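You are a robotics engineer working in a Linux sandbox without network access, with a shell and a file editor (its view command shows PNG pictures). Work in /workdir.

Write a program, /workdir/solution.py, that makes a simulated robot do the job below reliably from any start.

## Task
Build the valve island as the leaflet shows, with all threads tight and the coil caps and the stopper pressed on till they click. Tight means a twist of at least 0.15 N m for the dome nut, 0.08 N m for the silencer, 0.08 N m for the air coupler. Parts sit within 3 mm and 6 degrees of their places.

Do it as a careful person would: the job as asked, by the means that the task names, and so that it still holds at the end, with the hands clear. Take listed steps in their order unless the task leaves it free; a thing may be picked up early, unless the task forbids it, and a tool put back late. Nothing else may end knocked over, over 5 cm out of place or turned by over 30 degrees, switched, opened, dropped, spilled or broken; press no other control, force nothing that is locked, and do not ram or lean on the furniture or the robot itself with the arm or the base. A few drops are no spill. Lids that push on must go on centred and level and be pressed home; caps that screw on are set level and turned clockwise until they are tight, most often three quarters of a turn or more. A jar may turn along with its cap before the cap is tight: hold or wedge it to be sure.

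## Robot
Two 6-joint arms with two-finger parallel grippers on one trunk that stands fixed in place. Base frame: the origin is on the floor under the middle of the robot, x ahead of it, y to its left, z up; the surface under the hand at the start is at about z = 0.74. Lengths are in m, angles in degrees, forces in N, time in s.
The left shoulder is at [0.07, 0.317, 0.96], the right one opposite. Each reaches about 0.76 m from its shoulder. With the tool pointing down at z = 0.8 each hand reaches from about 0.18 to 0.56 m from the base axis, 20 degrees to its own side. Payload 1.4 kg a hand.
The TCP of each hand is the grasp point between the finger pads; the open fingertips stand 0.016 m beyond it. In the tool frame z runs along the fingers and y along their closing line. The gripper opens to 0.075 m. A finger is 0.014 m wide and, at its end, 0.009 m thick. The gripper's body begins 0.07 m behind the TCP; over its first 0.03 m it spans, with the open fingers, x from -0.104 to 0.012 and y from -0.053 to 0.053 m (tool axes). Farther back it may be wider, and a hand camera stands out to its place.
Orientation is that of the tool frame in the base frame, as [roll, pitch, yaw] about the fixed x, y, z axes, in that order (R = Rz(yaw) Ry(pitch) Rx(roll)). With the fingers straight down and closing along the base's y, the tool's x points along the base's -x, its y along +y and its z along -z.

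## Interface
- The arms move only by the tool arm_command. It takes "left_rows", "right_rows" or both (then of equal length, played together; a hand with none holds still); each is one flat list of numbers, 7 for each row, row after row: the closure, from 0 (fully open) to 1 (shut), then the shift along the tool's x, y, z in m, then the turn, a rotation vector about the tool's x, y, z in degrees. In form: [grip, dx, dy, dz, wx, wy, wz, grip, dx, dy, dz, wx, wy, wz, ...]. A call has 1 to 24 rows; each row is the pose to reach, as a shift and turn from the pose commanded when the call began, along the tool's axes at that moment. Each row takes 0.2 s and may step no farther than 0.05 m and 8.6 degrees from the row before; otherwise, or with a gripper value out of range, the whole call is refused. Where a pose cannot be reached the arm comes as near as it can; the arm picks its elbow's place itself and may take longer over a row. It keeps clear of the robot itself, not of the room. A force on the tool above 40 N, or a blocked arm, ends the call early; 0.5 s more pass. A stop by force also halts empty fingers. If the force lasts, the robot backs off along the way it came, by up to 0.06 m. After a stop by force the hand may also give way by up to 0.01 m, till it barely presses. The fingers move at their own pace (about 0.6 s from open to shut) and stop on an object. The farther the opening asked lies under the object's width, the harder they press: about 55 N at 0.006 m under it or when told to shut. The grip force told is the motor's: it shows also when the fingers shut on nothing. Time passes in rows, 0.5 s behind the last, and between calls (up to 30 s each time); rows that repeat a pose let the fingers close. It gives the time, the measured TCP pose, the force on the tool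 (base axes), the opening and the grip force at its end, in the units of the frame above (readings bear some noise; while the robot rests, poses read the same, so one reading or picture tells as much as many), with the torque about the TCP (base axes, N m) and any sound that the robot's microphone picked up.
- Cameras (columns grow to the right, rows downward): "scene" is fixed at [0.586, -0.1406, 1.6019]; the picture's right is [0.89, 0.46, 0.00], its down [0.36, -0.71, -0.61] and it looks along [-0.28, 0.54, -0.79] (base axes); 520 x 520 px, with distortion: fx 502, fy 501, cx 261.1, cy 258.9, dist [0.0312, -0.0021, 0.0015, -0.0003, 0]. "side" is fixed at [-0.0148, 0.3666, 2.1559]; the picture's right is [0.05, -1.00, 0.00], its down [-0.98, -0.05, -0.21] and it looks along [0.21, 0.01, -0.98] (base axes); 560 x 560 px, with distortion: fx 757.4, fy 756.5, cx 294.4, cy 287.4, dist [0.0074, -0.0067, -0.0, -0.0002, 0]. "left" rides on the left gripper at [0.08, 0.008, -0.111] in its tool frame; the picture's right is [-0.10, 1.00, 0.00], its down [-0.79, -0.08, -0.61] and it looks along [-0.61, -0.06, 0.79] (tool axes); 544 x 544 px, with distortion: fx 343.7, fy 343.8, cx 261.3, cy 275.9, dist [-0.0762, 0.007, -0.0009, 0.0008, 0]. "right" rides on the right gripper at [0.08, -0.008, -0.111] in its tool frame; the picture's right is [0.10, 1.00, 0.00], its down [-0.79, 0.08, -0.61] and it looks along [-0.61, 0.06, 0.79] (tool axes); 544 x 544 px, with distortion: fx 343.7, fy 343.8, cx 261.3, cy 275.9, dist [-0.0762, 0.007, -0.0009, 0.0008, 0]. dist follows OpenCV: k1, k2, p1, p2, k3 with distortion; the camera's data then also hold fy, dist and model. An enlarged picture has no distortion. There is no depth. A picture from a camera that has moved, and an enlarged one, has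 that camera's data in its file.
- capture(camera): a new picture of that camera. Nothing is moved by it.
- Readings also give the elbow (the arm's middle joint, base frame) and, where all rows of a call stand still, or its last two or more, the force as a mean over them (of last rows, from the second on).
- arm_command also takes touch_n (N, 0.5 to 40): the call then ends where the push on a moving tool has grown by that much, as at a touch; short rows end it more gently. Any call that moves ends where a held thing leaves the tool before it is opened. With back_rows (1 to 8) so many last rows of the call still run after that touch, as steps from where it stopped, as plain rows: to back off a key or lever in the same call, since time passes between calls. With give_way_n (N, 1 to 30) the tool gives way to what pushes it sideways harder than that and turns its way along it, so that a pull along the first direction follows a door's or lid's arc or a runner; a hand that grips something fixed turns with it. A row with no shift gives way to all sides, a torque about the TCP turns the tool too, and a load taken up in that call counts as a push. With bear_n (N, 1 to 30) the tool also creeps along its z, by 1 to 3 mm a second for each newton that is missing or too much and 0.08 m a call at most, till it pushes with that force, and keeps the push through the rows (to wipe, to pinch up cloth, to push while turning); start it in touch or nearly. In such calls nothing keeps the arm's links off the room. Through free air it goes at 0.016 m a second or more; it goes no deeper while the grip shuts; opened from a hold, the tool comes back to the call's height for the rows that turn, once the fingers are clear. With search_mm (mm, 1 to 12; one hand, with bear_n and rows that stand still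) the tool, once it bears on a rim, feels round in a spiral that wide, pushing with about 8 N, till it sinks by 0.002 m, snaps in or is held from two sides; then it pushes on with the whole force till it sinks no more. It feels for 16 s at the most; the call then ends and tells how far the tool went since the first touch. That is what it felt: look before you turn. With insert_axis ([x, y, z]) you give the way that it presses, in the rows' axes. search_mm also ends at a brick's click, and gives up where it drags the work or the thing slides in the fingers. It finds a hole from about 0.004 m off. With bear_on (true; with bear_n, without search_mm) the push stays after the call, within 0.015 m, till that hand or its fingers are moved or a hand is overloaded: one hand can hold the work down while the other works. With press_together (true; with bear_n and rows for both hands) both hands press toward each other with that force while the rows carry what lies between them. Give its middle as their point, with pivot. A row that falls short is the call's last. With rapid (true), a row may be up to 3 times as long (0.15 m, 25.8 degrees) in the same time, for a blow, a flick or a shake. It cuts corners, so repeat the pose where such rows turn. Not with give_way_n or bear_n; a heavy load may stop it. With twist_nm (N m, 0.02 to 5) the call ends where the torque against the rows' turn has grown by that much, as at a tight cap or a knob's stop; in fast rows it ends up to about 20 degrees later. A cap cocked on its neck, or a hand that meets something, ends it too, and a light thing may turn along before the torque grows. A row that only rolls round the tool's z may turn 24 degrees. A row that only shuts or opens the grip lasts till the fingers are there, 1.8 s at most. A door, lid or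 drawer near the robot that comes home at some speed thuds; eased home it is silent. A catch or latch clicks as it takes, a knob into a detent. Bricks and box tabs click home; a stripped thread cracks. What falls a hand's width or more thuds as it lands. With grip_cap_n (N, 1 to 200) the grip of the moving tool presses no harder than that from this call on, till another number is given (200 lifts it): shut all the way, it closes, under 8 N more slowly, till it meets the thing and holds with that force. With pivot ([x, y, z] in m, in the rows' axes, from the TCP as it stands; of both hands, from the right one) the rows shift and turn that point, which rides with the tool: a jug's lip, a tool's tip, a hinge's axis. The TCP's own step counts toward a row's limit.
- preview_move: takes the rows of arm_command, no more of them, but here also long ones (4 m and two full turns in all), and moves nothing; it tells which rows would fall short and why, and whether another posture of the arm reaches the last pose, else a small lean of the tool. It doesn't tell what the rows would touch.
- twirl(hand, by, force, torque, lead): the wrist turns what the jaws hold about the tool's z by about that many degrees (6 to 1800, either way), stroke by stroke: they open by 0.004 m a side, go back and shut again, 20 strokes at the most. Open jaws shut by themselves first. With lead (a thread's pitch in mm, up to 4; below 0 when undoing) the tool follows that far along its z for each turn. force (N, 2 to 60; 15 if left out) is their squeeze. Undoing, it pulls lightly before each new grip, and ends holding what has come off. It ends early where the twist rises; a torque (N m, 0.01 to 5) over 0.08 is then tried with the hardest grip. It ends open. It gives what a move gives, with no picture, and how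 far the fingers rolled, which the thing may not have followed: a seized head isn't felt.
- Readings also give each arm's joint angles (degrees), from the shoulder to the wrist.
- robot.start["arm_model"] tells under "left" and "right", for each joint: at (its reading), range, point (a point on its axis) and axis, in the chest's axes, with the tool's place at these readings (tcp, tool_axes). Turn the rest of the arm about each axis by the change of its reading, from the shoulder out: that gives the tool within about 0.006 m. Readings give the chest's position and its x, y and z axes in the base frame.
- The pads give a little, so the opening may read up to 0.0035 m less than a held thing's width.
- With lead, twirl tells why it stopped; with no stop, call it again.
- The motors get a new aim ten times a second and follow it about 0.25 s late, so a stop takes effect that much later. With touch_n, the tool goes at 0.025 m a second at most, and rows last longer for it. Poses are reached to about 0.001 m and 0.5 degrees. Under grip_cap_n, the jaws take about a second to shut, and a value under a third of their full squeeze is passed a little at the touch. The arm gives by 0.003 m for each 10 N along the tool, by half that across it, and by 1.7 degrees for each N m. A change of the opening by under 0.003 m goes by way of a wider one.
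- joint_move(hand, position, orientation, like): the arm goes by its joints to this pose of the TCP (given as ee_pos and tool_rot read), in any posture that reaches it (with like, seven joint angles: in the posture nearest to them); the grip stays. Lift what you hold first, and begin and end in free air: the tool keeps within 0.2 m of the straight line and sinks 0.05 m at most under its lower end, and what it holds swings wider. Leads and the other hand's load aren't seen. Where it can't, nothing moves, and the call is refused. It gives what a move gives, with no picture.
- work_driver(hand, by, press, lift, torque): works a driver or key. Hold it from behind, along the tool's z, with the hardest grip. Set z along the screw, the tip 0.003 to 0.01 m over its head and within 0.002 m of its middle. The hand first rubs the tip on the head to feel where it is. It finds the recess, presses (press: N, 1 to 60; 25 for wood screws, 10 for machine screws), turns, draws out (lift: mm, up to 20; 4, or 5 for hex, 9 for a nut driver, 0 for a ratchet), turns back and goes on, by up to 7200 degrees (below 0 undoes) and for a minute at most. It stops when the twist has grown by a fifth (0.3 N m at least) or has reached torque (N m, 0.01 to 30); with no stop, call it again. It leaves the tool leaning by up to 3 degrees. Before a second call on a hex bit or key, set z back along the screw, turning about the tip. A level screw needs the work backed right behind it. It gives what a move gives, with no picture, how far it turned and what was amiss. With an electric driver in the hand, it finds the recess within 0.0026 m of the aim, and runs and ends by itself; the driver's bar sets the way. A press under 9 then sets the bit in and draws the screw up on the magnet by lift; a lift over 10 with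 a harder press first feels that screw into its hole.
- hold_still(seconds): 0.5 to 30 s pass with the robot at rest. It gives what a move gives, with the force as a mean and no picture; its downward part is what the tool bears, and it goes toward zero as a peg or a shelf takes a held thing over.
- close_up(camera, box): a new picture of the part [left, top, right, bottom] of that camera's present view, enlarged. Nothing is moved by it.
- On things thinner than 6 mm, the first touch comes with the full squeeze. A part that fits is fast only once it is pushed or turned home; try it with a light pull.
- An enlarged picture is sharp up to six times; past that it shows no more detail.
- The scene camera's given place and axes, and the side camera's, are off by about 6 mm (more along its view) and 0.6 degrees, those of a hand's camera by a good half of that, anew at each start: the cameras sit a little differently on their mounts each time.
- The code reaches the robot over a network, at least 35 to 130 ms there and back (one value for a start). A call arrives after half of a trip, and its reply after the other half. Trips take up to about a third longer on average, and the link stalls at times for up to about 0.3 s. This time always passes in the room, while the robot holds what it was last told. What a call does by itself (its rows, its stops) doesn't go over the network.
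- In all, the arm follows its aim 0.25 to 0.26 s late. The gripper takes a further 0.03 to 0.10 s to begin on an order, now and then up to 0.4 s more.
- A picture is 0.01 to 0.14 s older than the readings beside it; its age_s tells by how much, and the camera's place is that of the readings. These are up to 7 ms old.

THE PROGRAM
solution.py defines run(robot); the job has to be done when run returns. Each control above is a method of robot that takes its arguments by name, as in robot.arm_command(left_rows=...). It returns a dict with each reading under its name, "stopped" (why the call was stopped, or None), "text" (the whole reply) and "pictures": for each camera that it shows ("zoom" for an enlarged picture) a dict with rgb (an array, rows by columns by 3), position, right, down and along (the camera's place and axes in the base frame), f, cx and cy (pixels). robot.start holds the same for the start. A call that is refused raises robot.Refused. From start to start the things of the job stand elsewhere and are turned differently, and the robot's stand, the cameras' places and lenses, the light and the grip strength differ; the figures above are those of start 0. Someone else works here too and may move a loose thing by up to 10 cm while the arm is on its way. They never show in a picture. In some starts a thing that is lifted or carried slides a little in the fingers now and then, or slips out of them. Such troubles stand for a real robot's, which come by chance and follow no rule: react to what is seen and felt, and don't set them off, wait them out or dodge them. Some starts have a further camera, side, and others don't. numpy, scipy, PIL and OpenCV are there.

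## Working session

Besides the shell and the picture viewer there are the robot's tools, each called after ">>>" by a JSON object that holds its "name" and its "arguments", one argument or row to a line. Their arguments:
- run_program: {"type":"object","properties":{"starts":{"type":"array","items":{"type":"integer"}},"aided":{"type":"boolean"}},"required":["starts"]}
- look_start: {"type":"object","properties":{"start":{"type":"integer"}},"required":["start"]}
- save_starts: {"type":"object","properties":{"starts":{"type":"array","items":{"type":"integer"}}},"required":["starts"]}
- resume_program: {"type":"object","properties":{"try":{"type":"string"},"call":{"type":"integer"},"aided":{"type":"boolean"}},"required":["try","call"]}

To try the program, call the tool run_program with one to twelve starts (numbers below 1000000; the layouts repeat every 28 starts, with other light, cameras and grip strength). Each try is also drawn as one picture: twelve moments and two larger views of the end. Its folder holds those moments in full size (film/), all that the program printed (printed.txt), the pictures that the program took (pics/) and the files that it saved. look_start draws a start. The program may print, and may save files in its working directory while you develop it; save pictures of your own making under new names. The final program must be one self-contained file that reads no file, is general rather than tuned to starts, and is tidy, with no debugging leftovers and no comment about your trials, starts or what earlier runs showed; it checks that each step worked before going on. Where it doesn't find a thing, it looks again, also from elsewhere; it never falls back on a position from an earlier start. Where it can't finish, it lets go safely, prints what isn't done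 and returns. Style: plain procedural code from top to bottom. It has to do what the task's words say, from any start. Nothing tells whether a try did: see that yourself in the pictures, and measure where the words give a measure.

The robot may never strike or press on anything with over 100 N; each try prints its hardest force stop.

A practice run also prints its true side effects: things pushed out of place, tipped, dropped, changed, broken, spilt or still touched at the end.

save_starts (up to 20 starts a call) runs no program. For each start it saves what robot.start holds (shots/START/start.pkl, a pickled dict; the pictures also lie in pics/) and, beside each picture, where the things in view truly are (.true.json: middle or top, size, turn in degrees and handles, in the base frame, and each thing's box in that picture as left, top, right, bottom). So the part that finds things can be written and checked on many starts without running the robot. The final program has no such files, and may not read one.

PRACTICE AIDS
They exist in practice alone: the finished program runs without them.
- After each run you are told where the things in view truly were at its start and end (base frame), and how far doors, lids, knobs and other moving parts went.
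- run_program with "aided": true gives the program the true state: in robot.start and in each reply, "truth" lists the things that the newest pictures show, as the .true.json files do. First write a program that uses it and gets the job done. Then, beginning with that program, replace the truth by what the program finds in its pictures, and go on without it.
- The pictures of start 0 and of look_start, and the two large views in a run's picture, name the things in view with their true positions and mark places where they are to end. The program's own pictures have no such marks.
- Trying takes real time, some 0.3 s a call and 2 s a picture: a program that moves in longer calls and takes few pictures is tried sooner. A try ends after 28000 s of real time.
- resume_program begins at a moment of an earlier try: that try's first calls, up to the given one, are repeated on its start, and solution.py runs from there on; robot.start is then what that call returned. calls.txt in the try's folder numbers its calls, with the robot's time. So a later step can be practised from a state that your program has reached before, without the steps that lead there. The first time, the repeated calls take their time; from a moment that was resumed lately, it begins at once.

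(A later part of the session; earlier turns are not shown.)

```bash
cd /workdir; cat src/e_calibration.py src/f_motion.py
```

```text
# ---------------------------------------------------------------- where the arms and the work truly are
#
# One Kalman filter holds the errors of both arms and their cameras, the manifold's place,
# and the pose of the one part being handled (in the base frame, or in the tool's once it is held).

OFFSET, FLEX, SLACK, MOUNT, DRIFT, JITTER = (slice(k, k + 6) for k in range(0, 36, 6))
STAND = slice(36, 39)
ARM_STATE = {"left": slice(0, 39), "right": slice(39, 78)}
MANIFOLD, PART = slice(78, 81), slice(81, 87)
DRIFT_SIZE = np.array([0.08, 0.08, 0.1, 0.15, 0.15, 0.15]) * DEG
JITTER_SIZE = 0.045 * DEG
ARM_DOUBT = np.r_[np.full(6, 2.2 * DEG), np.array([0.01, 0.1, 0.15, 0.6, 0.6, 0.01]) * DEG, np.full(6, 0.05 * DEG),
                  np.full(3, 2.5 * MM), np.full(3, 0.35 * DEG), DRIFT_SIZE, np.full(6, JITTER_SIZE), np.array([1, 1, 2.5]) * MM]
ARM_USUAL = np.r_[np.zeros(12), np.array([0.1, 0.08, 0.05, 0.05, 0.08, 0.08]) * DEG, np.zeros(21)]


def camera_mount(hand):
    """The camera's nominal pose in the tool frame."""
    side = SIDE[hand]
    R = np.array([[-0.0974 * side, -0.7869, -0.6094], [0.9952, -0.077 * side, -0.0597 * side], [0, -0.6123, 0.7906]])
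    u, _, vt = np.linalg.svd(R)
    return pose(u @ vt, [0.0804, 0.0078 * side, -0.1114])


def joint_error(x, hand, q, lean):
    """True joint angles less those read; lean tells which way each joint last turned."""
    own = x[ARM_STATE[hand]]
    return own[OFFSET] + own[FLEX] * weight_torque(q) - own[SLACK] * lean + own[DRIFT] + own[JITTER]


def tool_pose(cell, hand, x=None, q=None):
    x, arm = cell.x if x is None else x, cell.arms[hand]
    q = arm.q if q is None else q
    return moved(forward(hand, q + joint_error(x, hand, q, arm.lean)), x[ARM_STATE[hand]][STAND])


def camera_in_tool(cell, hand, x=None):
    return cell.arms[hand].mount @ shift((cell.x if x is None else x)[ARM_STATE[hand]][MOUNT])


def camera_pose(cell, hand, x=None):
    return tool_pose(cell, hand, x) @ camera_in_tool(cell, hand, x)


def manifold_pose(cell, x=None):
    dx, dy, angle = (cell.x if x is None else x)[MANIFOLD]
    return cell.manifold_start @ pose(turn(2, angle), [dx, dy, 0])


def part_pose(cell, x=None):
    x = cell.x if x is None else x
    T = cell.part_start @ shift(x[PART])
    return T if cell.holder is None else tool_pose(cell, cell.holder, x) @ T


def joints_for(cell, hand, T, lean=0.0):
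    """The joint readings at which the tool truly stands at T (one pose or many)."""
    T = T.copy()
    T[..., :3, 3] -= cell.x[ARM_STATE[hand]][STAND]
    true = backward(hand, T)
    x = cell.x.copy()
    x[ARM_STATE[hand]][JITTER] = 0
    q = true - joint_error(x, hand, true, lean)
    q = true - joint_error(x, hand, q, lean)
    q[..., 2] = np.where(true[..., 2] > 14 * DEG, q[..., 2], 0)
    return q


def restart(cell, where, covariance):
    cell.x[where] = 0
    cell.P[where, :] = cell.P[:, where] = 0
    cell.P[where, where] = covariance


def set_manifold(cell, T, doubt):
    cell.manifold_start = pose(turn(2, np.arctan2(T[1, 0], T[0, 0])), [T[0, 3], T[1, 3], TABLE])
    restart(cell, MANIFOLD, np.diag([doubt, doubt, doubt / 0.15]) ** 2)


def set_part(cell, T, doubt):
    """Starts to follow a part that is not held; doubt is given along and about the base axes."""
    to_own = np.kron(np.eye(2), T[:3, :3].T)
    cell.part_start, cell.holder = T, None
    restart(cell, PART, to_own @ np.diag(doubt) ** 2 @ to_own.T)


def reframe_part(cell, holder):
    """Hands the followed part over to a hand's frame, or back to the base frame."""
    def in_new_frame(x):
        return part_pose(cell, x) if holder is None else inverse(tool_pose(cell, holder, x)) @ part_pose(cell, x)
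    start = in_new_frame(cell.x)
    change = np.eye(len(cell.x))
    change[PART] = slope(lambda x: unshift(inverse(start) @ in_new_frame(x)), cell.x)
    cell.P = change @ cell.P @ change.T
    cell.part_start, cell.holder = start, holder
    cell.x[PART] = 0


def loosen_part(cell, frame, doubt):
    """Admits that the part may have moved by about doubt along and about the axes of a frame, given in the base frame."""
    own = inverse(part_pose(cell)) @ frame
    A = slope(lambda x: unshift(own @ shift(x) @ inverse(own)), np.zeros(6)) * doubt
    cell.P[PART, PART] += A @ A.T


def age_calibration(cell, hand, travel):
    """After a move the errors that belong to one posture fade, and new ones come."""
    first = ARM_STATE[hand].start
    for where, keep, size in ((DRIFT, np.exp(-travel / (50 * DEG)), DRIFT_SIZE), (JITTER, np.exp(-travel / (0.3 * DEG)), np.full(6, JITTER_SIZE))):
        k = np.arange(where.start, where.stop) + first
        cell.x[k] *= keep
        cell.P[k, :] *= keep
        cell.P[:, k] *= keep
        cell.P[k, k] += size ** 2 * (1 - keep ** 2)


def learn(cell, misfit, H, pull=0.0, limit=np.inf):
    """Corrects the filter so that misfit(x) comes near zero, weighted by H, unless that strains it beyond limit."""
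    x = cell.x
    for attempt in range(2):
        A = slope(misfit, x)
        gain = np.linalg.inv(np.eye(len(H)) + H @ A @ cell.P @ A.T)
        gap = misfit(x) + A @ (cell.x - x)
        x = cell.x + cell.P @ A.T @ gain @ (pull - H @ gap)
    strain = gap @ gain @ H @ gap
    if strain < limit:
        P = cell.P - cell.P @ A.T @ gain @ H @ A @ cell.P
        cell.x, cell.P = x, (P + P.T) / 2
    return strain


def doubt_of(cell, place):
    """Covariance of a pose that depends on the filter's state, in that pose's own frame."""
    back = inverse(place(cell.x))
    A = slope(lambda x: unshift(back @ place(x)), cell.x)
    return A @ cell.P @ A.T


def learn_fit(cell, place, fit, limit=np.inf):
    """Takes in an edge fit; place(x) is the pose in the camera's frame that the filter expects."""
    middle = fit.edges.points.mean(0)
    size = np.sqrt((norm(fit.edges.points - middle) ** 2).mean())
    ray = middle - inverse(fit.pose)[:3, 3]
    floor = np.diag(np.r_[np.full(3, 0.1 * MM), np.full(3, 0.15 * MM / size + 0.05 * DEG)]) ** 2
    floor[:3, :3] += np.outer(ray, ray) * (0.1 * MM / size) ** 2
    about = slope(lambda x: unshift(pose(p=middle) @ shift(x) @ pose(p=-middle)), np.zeros(6))
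    soften = np.linalg.inv(np.eye(6) + fit.H @ about @ floor @ about.T)
    back = inverse(fit.pose)
    return learn(cell, lambda x: unshift(back @ place(x)), soften @ fit.H, soften @ fit.pull, limit)


# ---------------------------------------------------------------- moving the soft arms
#
# A joint rests off its command by a bias and by its friction. A second filter learns both for each arm,
# with the shifts that the controller adds to its aim, and each row is commanded that much beyond its goal.

LAG_USUAL = np.r_[np.zeros(15), np.array([0.33, 0.6, 0.45, 0.62, 0.62, 0.52]) * DEG, np.array([0.06, 0.05, 0.1]) * DEG]
LAG_DOUBT = np.r_[np.full(3, 5 * MM), np.full(3, 0.5 * DEG), np.array([0.1, 0.3, 0.3, 0.3, 0.3, 0.3, 0.06, 0.1, 0.5]) * DEG,
                  np.array([0.12, 0.35, 0.25, 0.2, 0.2, 0.2, 0.03, 0.04, 0.1]) * DEG]
AIM_LOST = np.diag(np.r_[np.full(3, 10 * MM), np.full(3, 1.5 * DEG)]) ** 2
PRESLIDING = 0.13 * DEG
WRIST_DELAY = np.array([0, 0, 0, 1, 1, 1]) * 0.4
SETTLING_TIME = 1.25
NO_PUSH = np.zeros(6)


def lag_terms(q, lean):
    """The lag of each joint behind its command is this matrix times the arm's lag parameters."""
    load = np.diag(weight_torque(q))[:, 1:4]
    return np.hstack([np.zeros((6, 6)), np.eye(6), load, -np.diag(lean), -abs(load) * np.reshape(lean, (6, 1))])


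def new_arm(hand, start):
    q = joints_read(start, hand)
    return Record(q=q, aim=forward(hand, q), lean=np.zeros(6), opening=FULL_OPENING, width=start[hand + "_gripper_width"],
                  lag=LAG_USUAL.copy(), lag_doubt=np.diag(LAG_DOUBT) ** 2, mount=camera_mount(hand),
                  force=np.zeros(3), moment=np.zeros(3), calibrated=False, load=np.zeros((0, 3)))


def learn_lag(arm, hand, run_in, free):
    """Compares where the joints came to rest with their command; run_in is each joint's last one-way stretch."""
    command = backward(hand, arm.aim)
    friction = -lag_terms(arm.q, np.ones(6))[:, 15:] @ arm.lag[15:]
    if free:
        A = lag_terms(arm.q, arm.lean)
        A[:, :6] = np.linalg.pinv(jacobian(hand, command), 0.01)
        gap = arm.q - command - A @ arm.lag
        noise = np.diag(0.13 * DEG + friction * np.exp(-run_in / (0.7 * DEG))) ** 2
        if gap @ np.linalg.solve(A @ arm.lag_doubt @ A.T + noise, gap) > 30:
            arm.lag_doubt[:3, :3] += AIM_LOST[:3, :3]
        gain = arm.lag_doubt @ A.T @ np.linalg.inv(A @ arm.lag_doubt @ A.T + noise)
        arm.lag = arm.lag + gain @ gap
        arm.lag_doubt = arm.lag_doubt - gain @ A @ arm.lag_doubt
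        arm.aim = pose(shift(arm.lag[:6])[:3, :3] @ arm.aim[:3, :3], arm.aim[:3, 3] + arm.lag[:3])
        arm.lag[:6] = 0
    bias = lag_terms(arm.q, np.zeros(6)) @ arm.lag
    felt = np.clip((backward(hand, arm.aim) + bias - arm.q) / np.maximum(friction, 0.1 * DEG), -1, 1)
    arm.lean = np.where(run_in > 1.5 * DEG, arm.lean, felt) if free else felt


def take_readings(cell, reply):
    cell.clock = reply["clock"] - time.process_time()
    for hand, arm in cell.arms.items():
        q = joints_read(reply, hand)
        age_calibration(cell, hand, norm(q - arm.q))
        arm.q, arm.width = q, reply[hand + "_gripper_width"]
        arm.force = np.array(reply.get(hand + "_mean force", reply[hand + "_ft_force"]))
        arm.moment = np.array(reply[hand + "_moment"])


def lose_aim(cell, hand):
    """After a stop, or a move that the robot made by itself, its aim is only known to be near the tool."""
    arm = cell.arms[hand]
    arm.aim, arm.lean = forward(hand, arm.q), np.zeros(6)
    arm.lag_doubt[:6, :6] += AIM_LOST


def row(q, opening=None, push=NO_PUSH):
    """One row of a move: joint readings to reach, the fingers' opening, and a force and torque to exert."""
    return Record(q=q, opening=opening, push=push)


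def drive(cell, hand, rows, free=True, **options):
    """Plays rows; free tells that they end touching nothing. Gives the replies' text and why it stopped."""
    arm = cell.arms[hand]
    q, lean, last, opening = arm.q, arm.lean, arm.aim, arm.opening
    steps, run_in, rate = [], np.zeros(6), np.zeros(6)
    reach = 3 if options.get("rapid") else 1
    for r in rows:
        step = r.q - q
        run_in = np.where(step * lean >= 0, run_in, 0) + abs(step)
        q, lean = r.q, np.clip(lean + step / PRESLIDING, -1, 1)
        command = q - lag_terms(q, lean) @ arm.lag + WRIST_DELAY * step * (r is not rows[-1])
        if r.push.any():
            command = command + jacobian(hand, q).T @ r.push / STIFFNESS
        goal = forward(hand, np.clip(command, LOWEST - [0, 0, 6 * DEG, 0, 0, 0], HIGHEST))
        opening = opening if r.opening is None else r.opening
        gap = unshift(inverse(last) @ goal)
        n = int(max(norm(gap[:3]) / 0.049, norm(gap[3:]) / (8.5 * DEG)) / reach) + 1
        steps += [(last @ shift(gap * (k + 1) / n), opening) for k in range(n)]
        last = goal
    travel, text = norm(q - arm.q), ""
    for first in range(0, len(steps), 24):
        numbers, back, began = [], inverse(arm.aim), cell.clock
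        for goal, opening in steps[first:first + 24]:
            x = unshift(back @ goal)
            numbers += [np.clip(1 - opening / FULL_OPENING, 0, 1), *x[:3], *(x[3:] / DEG)]
        reply = cell.robot.arm_command(**{hand + "_rows": [float(x) for x in numbers]}, **options)
        take_readings(cell, reply)
        carry = np.eye(len(arm.lag))
        carry[:3, 3:6] = np.cross((goal - arm.aim)[:3, 3], np.eye(3))
        arm.lag_doubt = carry @ arm.lag_doubt @ carry.T
        arm.aim, arm.opening = goal, opening
        text += reply["text"]
        if reply["stopped"] or "out of reach" in reply["text"]:
            lose_aim(cell, hand)
            return Record(text=text, stopped=reply["stopped"] or "out of reach")
        cell.extra = cell.clock - began - 0.2 * len(numbers) / 7
        if cell.extra > SETTLING_TIME:
            arm.lag_doubt[:3, :3] += AIM_LOST[:3, :3]
    arm.lean = lean
    arm.lag_doubt += np.diag(np.r_[np.full(3, 0.2 * MM), np.zeros(3), np.full(6, 0.12 * DEG * np.sqrt(travel + 0.02)), np.zeros(12)]) ** 2
    learn_lag(arm, hand, run_in, free)
    return Record(text=text, stopped=None)


def straight(cell, hand, start, end, steps):
    """Joint readings along a straight line between two true tool poses; steps are fractions of the way."""
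    turning = unshift(inverse(start) @ end)[3:]
    poses = np.array([pose(start[:3, :3] @ shift([0, 0, 0, *turning * k])[:3, :3], start[:3, 3] + (end - start)[:3, 3] * k)
                      for k in [0.0, *steps]])
    lean = np.clip(np.diff(joints_for(cell, hand, poses), axis=0) / PRESLIDING, -1, 1)
    return list(joints_for(cell, hand, poses[1:], lean))


def paced(length, first, top, last):
    """Fractions of a way for rows whose steps grow from first up to top and shrink again to last."""
    marks, step = [0.0], first / 2
    while marks[-1] < length:
        step = min(2 * step, top, max(last, (length - marks[-1]) / 2.2))
        marks.append(marks[-1] + step)
    return np.array(marks[1:] or [1.0]) / (marks[-1] or 1.0)


def swing(hand, start, end):
    """Joint readings on the direct way between two postures, one for each row."""
    poses = [forward(hand, start + (end - start) * k / 6) for k in range(7)]
    gaps = np.array([unshift(inverse(a) @ b) for a, b in zip(poses, poses[1:])])
    n = int(6 * max(norm(gaps[:, :3]).max() / 0.045, norm(gaps[:, 3:]).max() / (7.8 * DEG))) + 1
    return [start + (end - start) * (k + 1) / n for k in range(n)]
```

```bash
cd /workdir; cat src/g_finding.py src/h_looking.py
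```

```text
# ---------------------------------------------------------------- finding things

WANTED = {"gasket": 3, "valve": 3, "bar": 1, "nut": 2, "coil": 3, "cap": 3, "silencer": 2, "coupler": 1, "stopper": 1}
SUPPORTS = {"long rest": 6 * MM, "wide rest": 6 * MM, "holder": 16 * MM, "manifold": PLATE * MM}
SEARCH_ORDER = (("long rest", "wide rest", "holder", "driver"),
                ("gasket", "valve", "nut", "coil", "cap", "silencer", "coupler", "stopper"), ("bar",))


def table_colour(view, places):
    """The commonest of the brighter colours at some places on the table."""
    pixels = pixels_of(view, places)
    pixels = pixels[in_sight(view, pixels)].astype(int)
    if len(pixels) < 150:
        return None
    colours = cv2.blur(view.rgb, (3, 3))[pixels[:, 1], pixels[:, 0]].astype(float) + 1
    logs = np.log(colours)
    features = np.c_[logs.mean(1) / 0.2, np.diff(logs) / 0.02]
    near = norm(features[:, None] - features[::7]) < 1
    bright = logs[::7].mean(1) > np.percentile(logs.mean(1), 90) - 0.6
    return np.median(colours[near[:, (near.sum(0) * bright).argmax()]], 0)


def resting(shape, up, yaw=0.0):
    """A model's pose with one of its own directions up, its lowest point at height 0."""
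    R = turn(2, yaw) @ Rotation.align_vectors([UP], [up / norm(up)])[0].as_matrix()
    return pose(R, [0, 0, -(shape.corners @ R[2]).min()])


def resting_poses(kind):
    """Groups of poses, one group for each way that a thing may stand or lie."""
    shape = MODELS[kind]
    step = np.clip(9 * MM / shape.radius, 5 * DEG, 20 * DEG)
    groups = []
    for up in [UP, *shape.lying][kind == "driver":]:
        repeats = shape.symmetry if abs(up[2]) == 1 or kind == "bar" else 1
        yaws = np.arange(0, 2 * np.pi / repeats - 1e-6, step) if repeats else [0]
        groups.append([spun(resting(shape, up), yaw, np.zeros(3)) for yaw in yaws])
    return groups


RESTING = {kind: resting_poses(kind) for kind in MODELS}


def middle_of(thing):
    return apply(thing.pose, MODELS[thing.kind].middle)


def support_levels(view, pixel, things):
    """The heights at which something seen at a pixel may stand."""
    levels = []
    for thing in things:
        if thing.kind in SUPPORTS:
            own = apply(inverse(thing.pose), on_level(view, pixel, TABLE + SUPPORTS[thing.kind] + 5 * MM)[0])
            if (abs(own[:2]) < MODELS[thing.kind].corners[:, :2].max(0) + 5 * MM).all():
                levels.append(TABLE + SUPPORTS[thing.kind])
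    return [TABLE] + levels


def snap_to_edges(view, thing, things, doubt):
    """Refines a thing's pose on the edges in a view, and gives their quality; doubt is along and about the base axes."""
    shape, to_camera = MODELS[thing.kind], inverse(view.pose)
    middle = middle_of(thing)
    centre, per_metre = pixels_of(view, middle), view.f[0] / norm(middle - view.pose[:3, 3])
    half = 1.6 * (shape.radius + 5 * MM) * per_metre + 10
    scale = min(np.clip(45 / shape.radius, 1.4 / MM, 3 / MM) / per_metre, 2.0)
    patch = cut_out(view, np.maximum(centre - half, 0), np.minimum(centre + half, len(view.rgb)), scale)
    near = [(to_camera @ t.pose, MODELS[t.kind].solids) for t in things
            if t.kind != "leaflet" and norm(middle_of(t) - middle) < shape.radius + MODELS[t.kind].radius + 0.04]
    T = to_camera @ thing.pose
    prior = np.linalg.inv(spread_about(thing.pose, middle, doubt))
    fit = fit_edges(patch, T, shape.solids, near, prior, T, np.clip(1.2 * MM * per_metre * scale, 2, 4))
    if fit is None:
        return 0.0
    thing.pose = view.pose @ fit.pose
    return fit.quality


def explain_blob(view, kind, pixel, things):
    """The best pose of one kind of thing for a blob of its tell-tale colour."""
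    shape = MODELS[kind]
    marks = [s for s in shape.solids if s.stuff in shape.sign]
    anchor = np.average([s.middle for s in marks], 0, [s.radius ** 2 for s in marks])
    reach = 7 * MM + 0.35 * max(s.radius for s in marks)
    middle = on_level(view, pixel, TABLE + anchor[2])[0]
    patch = evidence_near(view, shape, middle, reach, things, norm(anchor - shape.middle) + 6 * MM)
    found = []
    for level in [TABLE] if kind in SUPPORTS else support_levels(view, pixel, things):
        for k, group in enumerate(RESTING[kind]):
            height = level + apply(group[0], anchor)[2]
            at = on_level(view, pixel, height)[0]
            starts = [moved(T, at - apply(T, anchor)) for T in group]
            score, T = match(patch, shape, starts, reach, [0, 0, 0, 0], 0)
            found.append((score * (0.93 if k else 1) * (1 if level == TABLE else 0.98), k, T))
    found.sort(key=lambda entry: -entry[0])
    if found[0][0] <= 0:
        return None
    results = []
    for score, k, T in [entry for entry in found[:2] if entry[0] > 0.8 * found[0][0]]:
        score, T = match(patch, shape, [T], 2 * MM, [0, 0, 0, 6 * MM / shape.radius], 14)
        results.append((score * (0.93 if k else 1), T))
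    thing = Record(kind=kind, pose=max(results, key=lambda r: r[0])[1], seat=None)
    thing.rating, thing.edges = judge(patch, shape, thing.pose), 0.0
    if thing.rating.fit < 0.45 or thing.rating.spill > 0.5:
        return None
    if kind in WANTED and crowded(thing, things):
        leaning = Record(**vars(thing))
        leaning.pose = match(patch, shape, [thing.pose], 2 * MM, [6 * MM, *[min(8 * MM / shape.radius, 0.2)] * 3], 60)[1]
        leaning.edges = snap_to_edges(view, leaning, things, np.r_[2 * MM, 2 * MM, 3 * MM, [min(5 * MM / shape.radius, 0.15)] * 3]) - 0.06
    thing.edges = snap_to_edges(view, thing, things, [2 * MM, 2 * MM, 0.3 * MM, 0.005, 0.005, 3 * MM / shape.radius])
    if kind in WANTED and crowded(thing, things) and "leaning" in locals() and leaning.edges > thing.edges:
        thing = leaning
    thing.rating = judge(patch, shape, thing.pose)
    return thing


def convincing(rating):
    return rating.seen > 0.3 and rating.fit > 0.62 + 0.15 * (1 - rating.seen) and rating.spill < 0.3 and rating.worth > 0


def merit(thing):
    return thing.rating.worth * thing.rating.fit ** 2 * (0.2 + thing.edges) ** 2


def rate(view, thing, others, reach=0.0):
    """Judges a thing in a view, after sliding it by up to reach onto its colours."""
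    shape = MODELS[thing.kind]
    patch = evidence_near(view, shape, middle_of(thing), reach + 2 * MM, others)
    T = match(patch, shape, [thing.pose], reach, [0, 0, 0, 0], 0)[1] if reach else thing.pose
    return judge(patch, shape, T), T


def blobs(view, codes, stuff, things, bench):
    """Middles of the blobs of one stuff that lie on the table and that no known thing explains."""
    least = 400 if stuff in ("wood", "slate", "rubber") else 150 if stuff == "black" else 14
    known = paint_things(view, things)
    fits = FITS[STUFFS[stuff], codes]
    kernel = np.ones((3, 3), np.uint8)
    explained = cv2.dilate(((known > 0) & (FITS[known, codes] > 0.2 * fits)).astype(np.uint8), kernel)
    explained |= cv2.dilate((known == STUFFS[stuff]).astype(np.uint8), kernel, iterations=2)
    explained |= paint_things(view, [t for t in things if t.kind == "leaflet"])
    mask = cv2.morphologyEx(((fits > 0.45) & (explained == 0) & (view.hidden == 0)).astype(np.uint8), cv2.MORPH_OPEN, kernel)
    _, _, boxes, middles = cv2.connectedComponentsWithStats(mask)
    for area, pixel in zip(boxes[1:, 4], middles[1:]):
        place = on_level(view, pixel, TABLE + 0.01)[0]
        per_metre = view.f[0] / norm(place - view.pose[:3, 3])
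        x, y, _ = apply(inverse(bench), place)
        if least < area / (per_metre * MM) ** 2 < 16000 and abs(x) < 0.62 and -0.2 < y < 0.42:
            yield pixel


def discover(view, things, bench, groups=SEARCH_ORDER):
    """New things that a view shows, besides the known ones."""
    codes = colour_codes(cv2.blur(view.rgb, (3, 3)), view.table)
    new = []
    for kinds in groups:
        guesses = []
        for stuff in sorted({MODELS[kind].sign[0] for kind in kinds}):
            for pixel in blobs(view, codes, stuff, things + new, bench):
                guesses += [explain_blob(view, kind, pixel, things + new) for kind in kinds if stuff in MODELS[kind].sign]
        for guess in sorted((g for g in guesses if g and convincing(g.rating)), key=lambda g: -merit(g)):
            guess.rating = rate(view, guess, things + new)[0]
            if convincing(guess.rating):
                new.append(guess)
    return new


def plate_places(view, middle, reach):
    """Poses, best first, at which a plate of the manifold's size stands out from the table within reach of a place."""
    cell_size = 5 * MM
    marks = np.arange(-reach - 0.16, reach + 0.16, cell_size)
    places = np.stack(np.meshgrid(middle[0] + marks, middle[1] + marks, [TABLE + PLATE * MM]), -1)[:, :, 0]
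    pixels = pixels_of(view, places)
    codes = colour_codes(sample(cv2.blur(view.rgb, (5, 5)), pixels), view.table)
    votes = np.tanh(LOG_FITS[STUFFS["alu"], codes] - LOG_FITS[STUFFS["table"], codes] + 0.5) * (FITS[STUFFS["alu"], codes] > 0.05)
    votes = (np.maximum(votes, -0.3) * in_sight(view, pixels)).astype(np.float32)
    near = (norm((places - middle)[..., :2]) < reach).astype(np.uint8)
    x, y = np.meshgrid(*[np.arange(-34, 35) * cell_size] * 2)
    peaks = []
    for yaw in np.arange(0, 180, 3) * DEG:
        outside = np.maximum(abs(x * np.cos(yaw) + y * np.sin(yaw)) - 0.135, abs(y * np.cos(yaw) - x * np.sin(yaw)) - 0.042)
        kernel = np.where(outside < 0, 1, -1.0 * ((outside > 0.008) & (outside < 0.035))).astype(np.float32)
        _, height, _, (i, j) = cv2.minMaxLoc(cv2.filter2D(votes, -1, kernel, borderType=cv2.BORDER_CONSTANT), near)
        peaks.append((height, pose(turn(2, yaw), [*places[j, i, :2], TABLE])))
    poses = [T for _, T in sorted(peaks, key=lambda peak: -peak[0])]
    return [T for k, T in enumerate(poses) if all(norm((T - other)[:3, 3]) > 0.03 for other in poses[:k])]


def find_manifold(view, middle, reach, error, things=()):
    """The manifold within reach of a place, with the quality of its edges; the camera may be off by the angle error."""
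    shape, to_camera = MODELS["manifold"], inverse(view.pose)
    prior = np.diag(np.array([0.02, 0.02, 0.3 * error, error, error, 0.1]) ** -2.0)
    best = Record(quality=0.0)
    for place in plate_places(view, middle, reach)[:4]:
        patch = evidence_near(view, shape, place[:3, 3], 0.025, things)
        for T in (place, spun(place, np.pi)):
            T = to_camera @ match(patch, shape, [T], 0.02, [0.2 * error, 0.7 * error, 0.7 * error, 2 * DEG], 30)[1]
            for blur in (7, 4):
                fit = fit_edges(view, T, shape.solids, [], prior, T, blur)
                if fit is not None and fit.support > 100:
                    T, best = fit.pose, max(best, fit, key=lambda fit: fit.quality)
        if best.quality > 0.7:
            break
    return Record(kind="manifold", pose=view.pose @ best.pose, seat=np.eye(4), quality=best.quality) if best.quality > 0.5 else None


def bench_of(work):
    """The manifold's frame, turned so that y points away from the robot."""
    return work if work[0, 1] > 0 else spun(work, np.pi)


def find_leaflet(view, things):
    """The leaflet stands beyond the work and faces it; it is told from the wall by the table before its foot."""
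    work = things[0].pose
    away = work[:3, 1] * np.sign(work[0, 1])
    heading = np.arctan2(away[1], away[0]) - np.pi / 2
    along = np.linspace(-0.2, 0.2, 41)[:, None] * [1, 0, 0]
    paper = np.vstack([along + [0, 0.15 * k, 0.26 * k] for k in (0.02, 0.05, 0.3, 0.6, 0.95)])
    table = np.vstack([along + [0, y, 0] for y in (-0.008, -0.02)]
                      + [[[x, y, 0] for x in (-0.22, -0.24, 0.22, 0.24) for y in np.linspace(-0.01, 0.02, 6)]])
    poses = np.array([pose(turn(2, heading), work[:3, 3]) @ pose(turn(2, angle * DEG), [x, y, 0]) for angle in range(-24, 25, 3)
                      for x in np.arange(-0.16, 0.161, 0.01) for y in np.arange(0.24, 0.42, 0.008)])
    codes = colour_codes(cv2.blur(view.rgb, (5, 5)), view.table)
    votes = np.tanh(LOG_FITS[STUFFS["white"], codes] - LOG_FITS[STUFFS["table"], codes]) * (view.hidden == 0)
    scores = 0
    for points, sign in ((paper, 1), (table, -2)):
        pixels = pixels_of(view, points @ poses[:, :3, :3].transpose(0, 2, 1) + poses[:, None, :3, 3])
        scores = scores + sign * (sample(votes.astype(np.float32), pixels) * in_sight(view, pixels)).sum(1)
    return Record(kind="leaflet", pose=poses[scores.argmax()], seat=None)


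# ---------------------------------------------------------------- things as obstacles

def columns_of(thing):
    """Upright columns that hold a thing: x, y, cosine and sine of the turn, half sizes, rounding, top, bottom."""
    solids, T = MODELS[thing.kind].solids, thing.pose
    if thing.kind == "leaflet":
        solids = [block(-211, 211, 150 * k / 8, 220, 0, 260 * (k + 1) / 8, "white") for k in range(8)]
    columns = []
    for solid in solids:
        corners = apply(T, solid.corners)
        if solid.round is not None and abs(T[2, 2]) > 0.99:
            columns.append([*corners.mean(0)[:2], 1, 0, 0, 0, solid.round[2:].max(), corners[:, 2].max(), 0])
            continue
        (x, y), (w, h), angle = cv2.minAreaRect((corners[:, :2] / MM).astype(np.float32))
        columns.append([x * MM, y * MM, np.cos(angle * DEG), np.sin(angle * DEG), w * MM / 2, h * MM / 2, 0, corners[:, 2].max(), 0])
    return np.array(columns)


def gap_to(columns, points):
    """How far each point is from the nearest column."""
    dx, dy = points[..., :1] - columns[:, 0], points[..., 1:2] - columns[:, 1]
    a = abs(dx * columns[:, 2] + dy * columns[:, 3]) - columns[:, 4]
    b = abs(dy * columns[:, 2] - dx * columns[:, 3]) - columns[:, 5]
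    aside = np.hypot(np.maximum(a, 0), np.maximum(b, 0)) + np.minimum(np.maximum(a, b), 0) - columns[:, 6]
    beyond = np.maximum(points[..., 2:] - columns[:, 7], columns[:, 8] - points[..., 2:])
    return np.maximum(aside, beyond).min(-1, initial=1.0)


def crowded(thing, things):
    """Whether a thing lies so near another that it may rest on it."""
    others = [columns_of(t) for t in things if t is not thing and t.kind != "leaflet"]
    corners = apply(thing.pose, MODELS[thing.kind].corners)
    points = np.vstack([corners + (corners[::-1] - corners) * k for k in np.linspace(0, 0.5, 8)]) * [1, 1, 0]
    return bool(others) and gap_to(np.vstack(others), points).min() < 2 * MM


# ---------------------------------------------------------------- taking pictures

SCENE_ZOOM = 3
FINE = 5 / MM


def hide_robot(cell, view, own=None):
    """Masks the platform and the arms in a view, and the gripper of the hand that took it."""
    for tile in PLATFORM_TILES:
        if apply(inverse(view.pose), tile.corners)[:, 2].min() > 0.01:
            paint(view.hidden, view, tile, np.eye(4), 1)
    for hand, arm in cell.arms.items():
        if hand == own:
            mask = paint(np.zeros_like(view.hidden), view, model(gripper(arm.width)), tool_pose(cell, hand), 1)
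            view.hidden |= cv2.dilate(mask, np.ones((3, 3), np.uint8), iterations=int(view.f[0] / 170))
            continue
        centres, radii = arm_balls(hand, arm.q)
        seen = apply(inverse(view.pose), centres)
        for point, pixel, radius in zip(seen, project(view, seen), radii):
            if point[2] > 0.3 * norm(point):
                cv2.circle(view.hidden, tuple(int(n) for n in pixel), int(radius * view.f[0] / point[2]), 1, -1)


def allow_for_exposure(view, things):
    """Scales a view's table colour to the brightness of the table and the plate in it."""
    small = cut_out(view, np.zeros(2), np.array(view.hidden.shape, float), 0.2)
    known, shade = paint_things(small, things), shades(small.rgb, view.table)
    plate = known == STUFFS["alu"]
    grey = (small.hidden == 0) & (abs(shade[..., 1:]) < 0.7).all(-1) & ((known == 0) | plate) & (shade[..., 0] > -0.7)
    if grey.sum() > 500:
        view.table = view.table * np.exp(np.percentile((shade[..., 0] - 0.25 * plate)[grey], 65))


def shoot(cell, hand, middle=None, radius=0.0):
    """A picture from a hand's camera: its whole view, or an enlarged one of a ball."""
    arm, lens = cell.arms[hand], cell.lenses[hand]
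    if middle is None:
        view = view_of(cell.robot.capture(camera=hand)["pictures"][hand])
    else:
        size = len(lens.rgb)
        seen = apply(inverse(camera_pose(cell, hand)), middle)
        half = np.clip(radius * lens.f[0] * norm(seen) / max(seen[2], 0.02) ** 2, size / 12, size / 2)
        centre = np.clip(project(lens, seen), half, size - half)
        view = view_of(cell.robot.close_up(camera=hand, box=[*map(float, centre - half), *map(float, centre + half)])["pictures"]["zoom"])
    cell.clock += 0.1
    arm.q = backward(hand, view.pose @ inverse(arm.mount))
    view.pose, view.hand = camera_pose(cell, hand), hand
    hide_robot(cell, view, hand)
    if middle is None:
        places = table_places(cell.bench, (-0.4, 0.4), (-0.09, 0.25), 0.01)
        colour = table_colour(view, places[gap_to(columns_of(cell.things[0]), places) > 0.02])
        lens.tables += [] if colour is None else [colour]
    colours = np.array(lens.tables or cell.lenses["scene"].tables)
    view.table = np.median(colours / colours.mean(1)[:, None], 0) * np.median(colours.mean(1))
    if middle is None and colour is not None:
        view.table *= np.clip(colour.mean() / view.table.mean(), 0.7, 1.4)
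    else:
        allow_for_exposure(view, cell.things)
    return view


def piece_together(lens, tiles):
    """Joins enlarged pictures; each has its own exposure, and is matched to the others where they overlap."""
    size = (SCENE_ZOOM * len(lens.rgb),) * 2
    f, c = lens.f[[0, 0]] * SCENE_ZOOM, lens.c * SCENE_ZOOM
    rgb, filled = np.zeros((*size, 3), np.float16), np.zeros(size, bool)
    gain = 1.0
    for tile in sorted(tiles, key=lambda tile: norm(tile.c - len(tile.rgb) / 2)):
        warp = np.c_[np.diag(f / tile.f), c - f / tile.f * tile.c]
        colours = cv2.warpAffine(tile.rgb, warp, size)
        inside = cv2.warpAffine(np.pad(np.ones(np.array(tile.hidden.shape) - 4, np.uint8), 2), warp, size, flags=cv2.INTER_NEAREST) > 0
        shared = inside & filled & (colours[..., 1] > 40) & (colours[..., 1] < 225)
        if shared.sum() > 200:
            gain = np.median(rgb[shared, 1].astype(np.float32) / colours[shared, 1])
        rgb[inside & ~filled] = colours[inside & ~filled] * gain
        filled |= inside
    return Record(pose=lens.pose, rgb=np.minimum(rgb + 0.5, 255).astype(np.uint8), hidden=(~filled).astype(np.uint8),
                  f=f, c=c, dist=np.zeros(5), hand=None)


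def scene_view(cell, places):
    """One large picture from the scene camera, pieced together from enlarged ones that show the places."""
    lens = cell.lenses["scene"]
    size = len(lens.rgb)
    side = size / SCENE_ZOOM + 5
    pixels = pixels_of(lens, places)
    pixels = pixels[in_sight(lens, pixels)]
    steps = lambda span: np.linspace(span.min(), max(span.max() - side, span.min()), int(np.ptp(span) / (side - 5)) + 1)
    tiles = []
    for top in steps(pixels[:, 1]):
        span = pixels[(pixels[:, 1] >= top) & (pixels[:, 1] <= top + side), 0]
        for left in steps(span) if len(span) else ():
            corner = np.minimum([left, top], size - side)
            reply = cell.robot.close_up(camera="scene", box=[*map(float, corner), *map(float, corner + side)])
            tiles.append(view_of(reply["pictures"]["zoom"]))
    view = piece_together(lens, tiles)
    hide_robot(cell, view)
    view.table = table_colour(view, table_places(pose(p=on_level(lens, lens.c, TABLE)[0]), (-0.22, 0.22), (-0.22, 0.22), 0.008))
    lens.tables.append(view.table)
    return view


def table_places(T, xs, ys, step=0.02):
    """A grid of points on the table, in the frame T."""
    grid = np.stack(np.meshgrid(np.arange(xs[0], xs[1] + MM, step), np.arange(ys[0], ys[1] + MM, step), [0]), -1)
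    return apply(T, grid.reshape(-1, 3))


# ---------------------------------------------------------------- measuring

def measure(cell, view, shape, place, others=(), least=0.4, count=None):
    """Finds a model in a hand's picture near the pose place(x), and corrects the filter by it.

    Gives the edge fit, or None where its quality is under least. With count, only so many solids are sought.
    """
    def seen(x):
        return inverse(camera_pose(cell, view.hand, x)) @ place(x)

    view.pose = camera_pose(cell, view.hand)
    to_camera = inverse(view.pose)
    T, expected, doubt = place(cell.x), seen(cell.x), doubt_of(cell, seen)
    per_metre = view.f[0] / norm(apply(expected, shape.middle))
    shifts = np.sqrt(np.diag(doubt)[:3].max())
    turns = np.sqrt(np.diag(T[:3, :3] @ doubt[3:, 3:] @ T[:3, :3].T))
    error = shifts + 0.5 * turns.max() * min(shape.radius, 0.05)
    starts = [T]
    if count and error > 1.5 * MM:
        starts = [moved(T, view.pose[:3, :2] @ step * 1.3 * shifts) for step in itertools.product(range(-2, 3), repeat=2)]
    elif error > max(2.5 * MM, 0.04 * shape.radius):
        patch = evidence_near(view, shape, apply(T, shape.middle), 3 * error, others)
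        step = max(3 * MM / shape.radius, 2 * DEG)
        n = int(2.5 * turns[2] / step) if shape.symmetry != ROUND else 0
        starts = [spun(T, k * step, apply(T, shape.middle)) for k in range(-n, n + 1)]
        starts = [match(patch, shape, starts, 3 * error, [min(shifts, 0.01), *np.minimum(turns, [0.15, 0.15, step])], 40)[1]]
        error = min(error, 0.6 * MM + 0.015 * shape.radius)
    bodies = [(to_camera @ t.pose, MODELS[t.kind].solids) for t in others if in_front(view, t)]
    fits, scale = [], 6 / (error * per_metre)
    for start in starts:
        start = to_camera @ start
        if scale < 0.8 and not count:
            small = cut_out(view, np.zeros(2), np.array(view.hidden.shape, float), scale)
            start = getattr(fit_edges(small, start, shape.solids, bodies, np.linalg.inv(doubt), expected, 6), "pose", start)
        fits.append(fit_edges(view, start, shape.solids, bodies, np.linalg.inv(doubt), expected, np.clip(error * per_metre, 2, 7), count))
    fit = max(filter(None, fits), key=lambda fit: fit.quality, default=None)
    if fit is None or fit.quality < least or learn_fit(cell, seen, fit, 45) > 45:
        return None
    view.pose = camera_pose(cell, view.hand)
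    refresh(cell)
    return fit


def in_front(view, thing):
    """Whether a thing may show in a view."""
    seen, radius = apply(inverse(view.pose), middle_of(thing)), MODELS[thing.kind].radius
    border = 1.5 * radius * view.f[0] / max(seen[2], 0.01)
    pixel = project(view, seen)
    return thing.kind != "leaflet" and seen[2] > -radius and (pixel > -border).all() and (pixel < len(view.rgb) + border).all()


def refresh(cell):
    """Puts the manifold, and all that is mounted on it, where the filter has it."""
    for thing in cell.things:
        if thing.seat is not None:
            thing.pose = manifold_pose(cell) @ thing.seat


def measure_manifold(cell, view, also=()):
    return measure(cell, view, MODELS["manifold"], lambda x: manifold_pose(cell, x), cell.things[1:] + list(also), 0.5)


def measure_fingers(cell, hand):
    """Shows the filter where the fingertips stand in the hand's picture."""
    width = cell.arms[hand].width
    view = shoot(cell, hand, apply(tool_pose(cell, hand), np.array([0, 0, 8 * MM])), width / 2 + 0.018)
    view.hidden[:] = 0
    return measure(cell, view, model(gripper(width)), lambda x: tool_pose(cell, hand, x), count=2)
```

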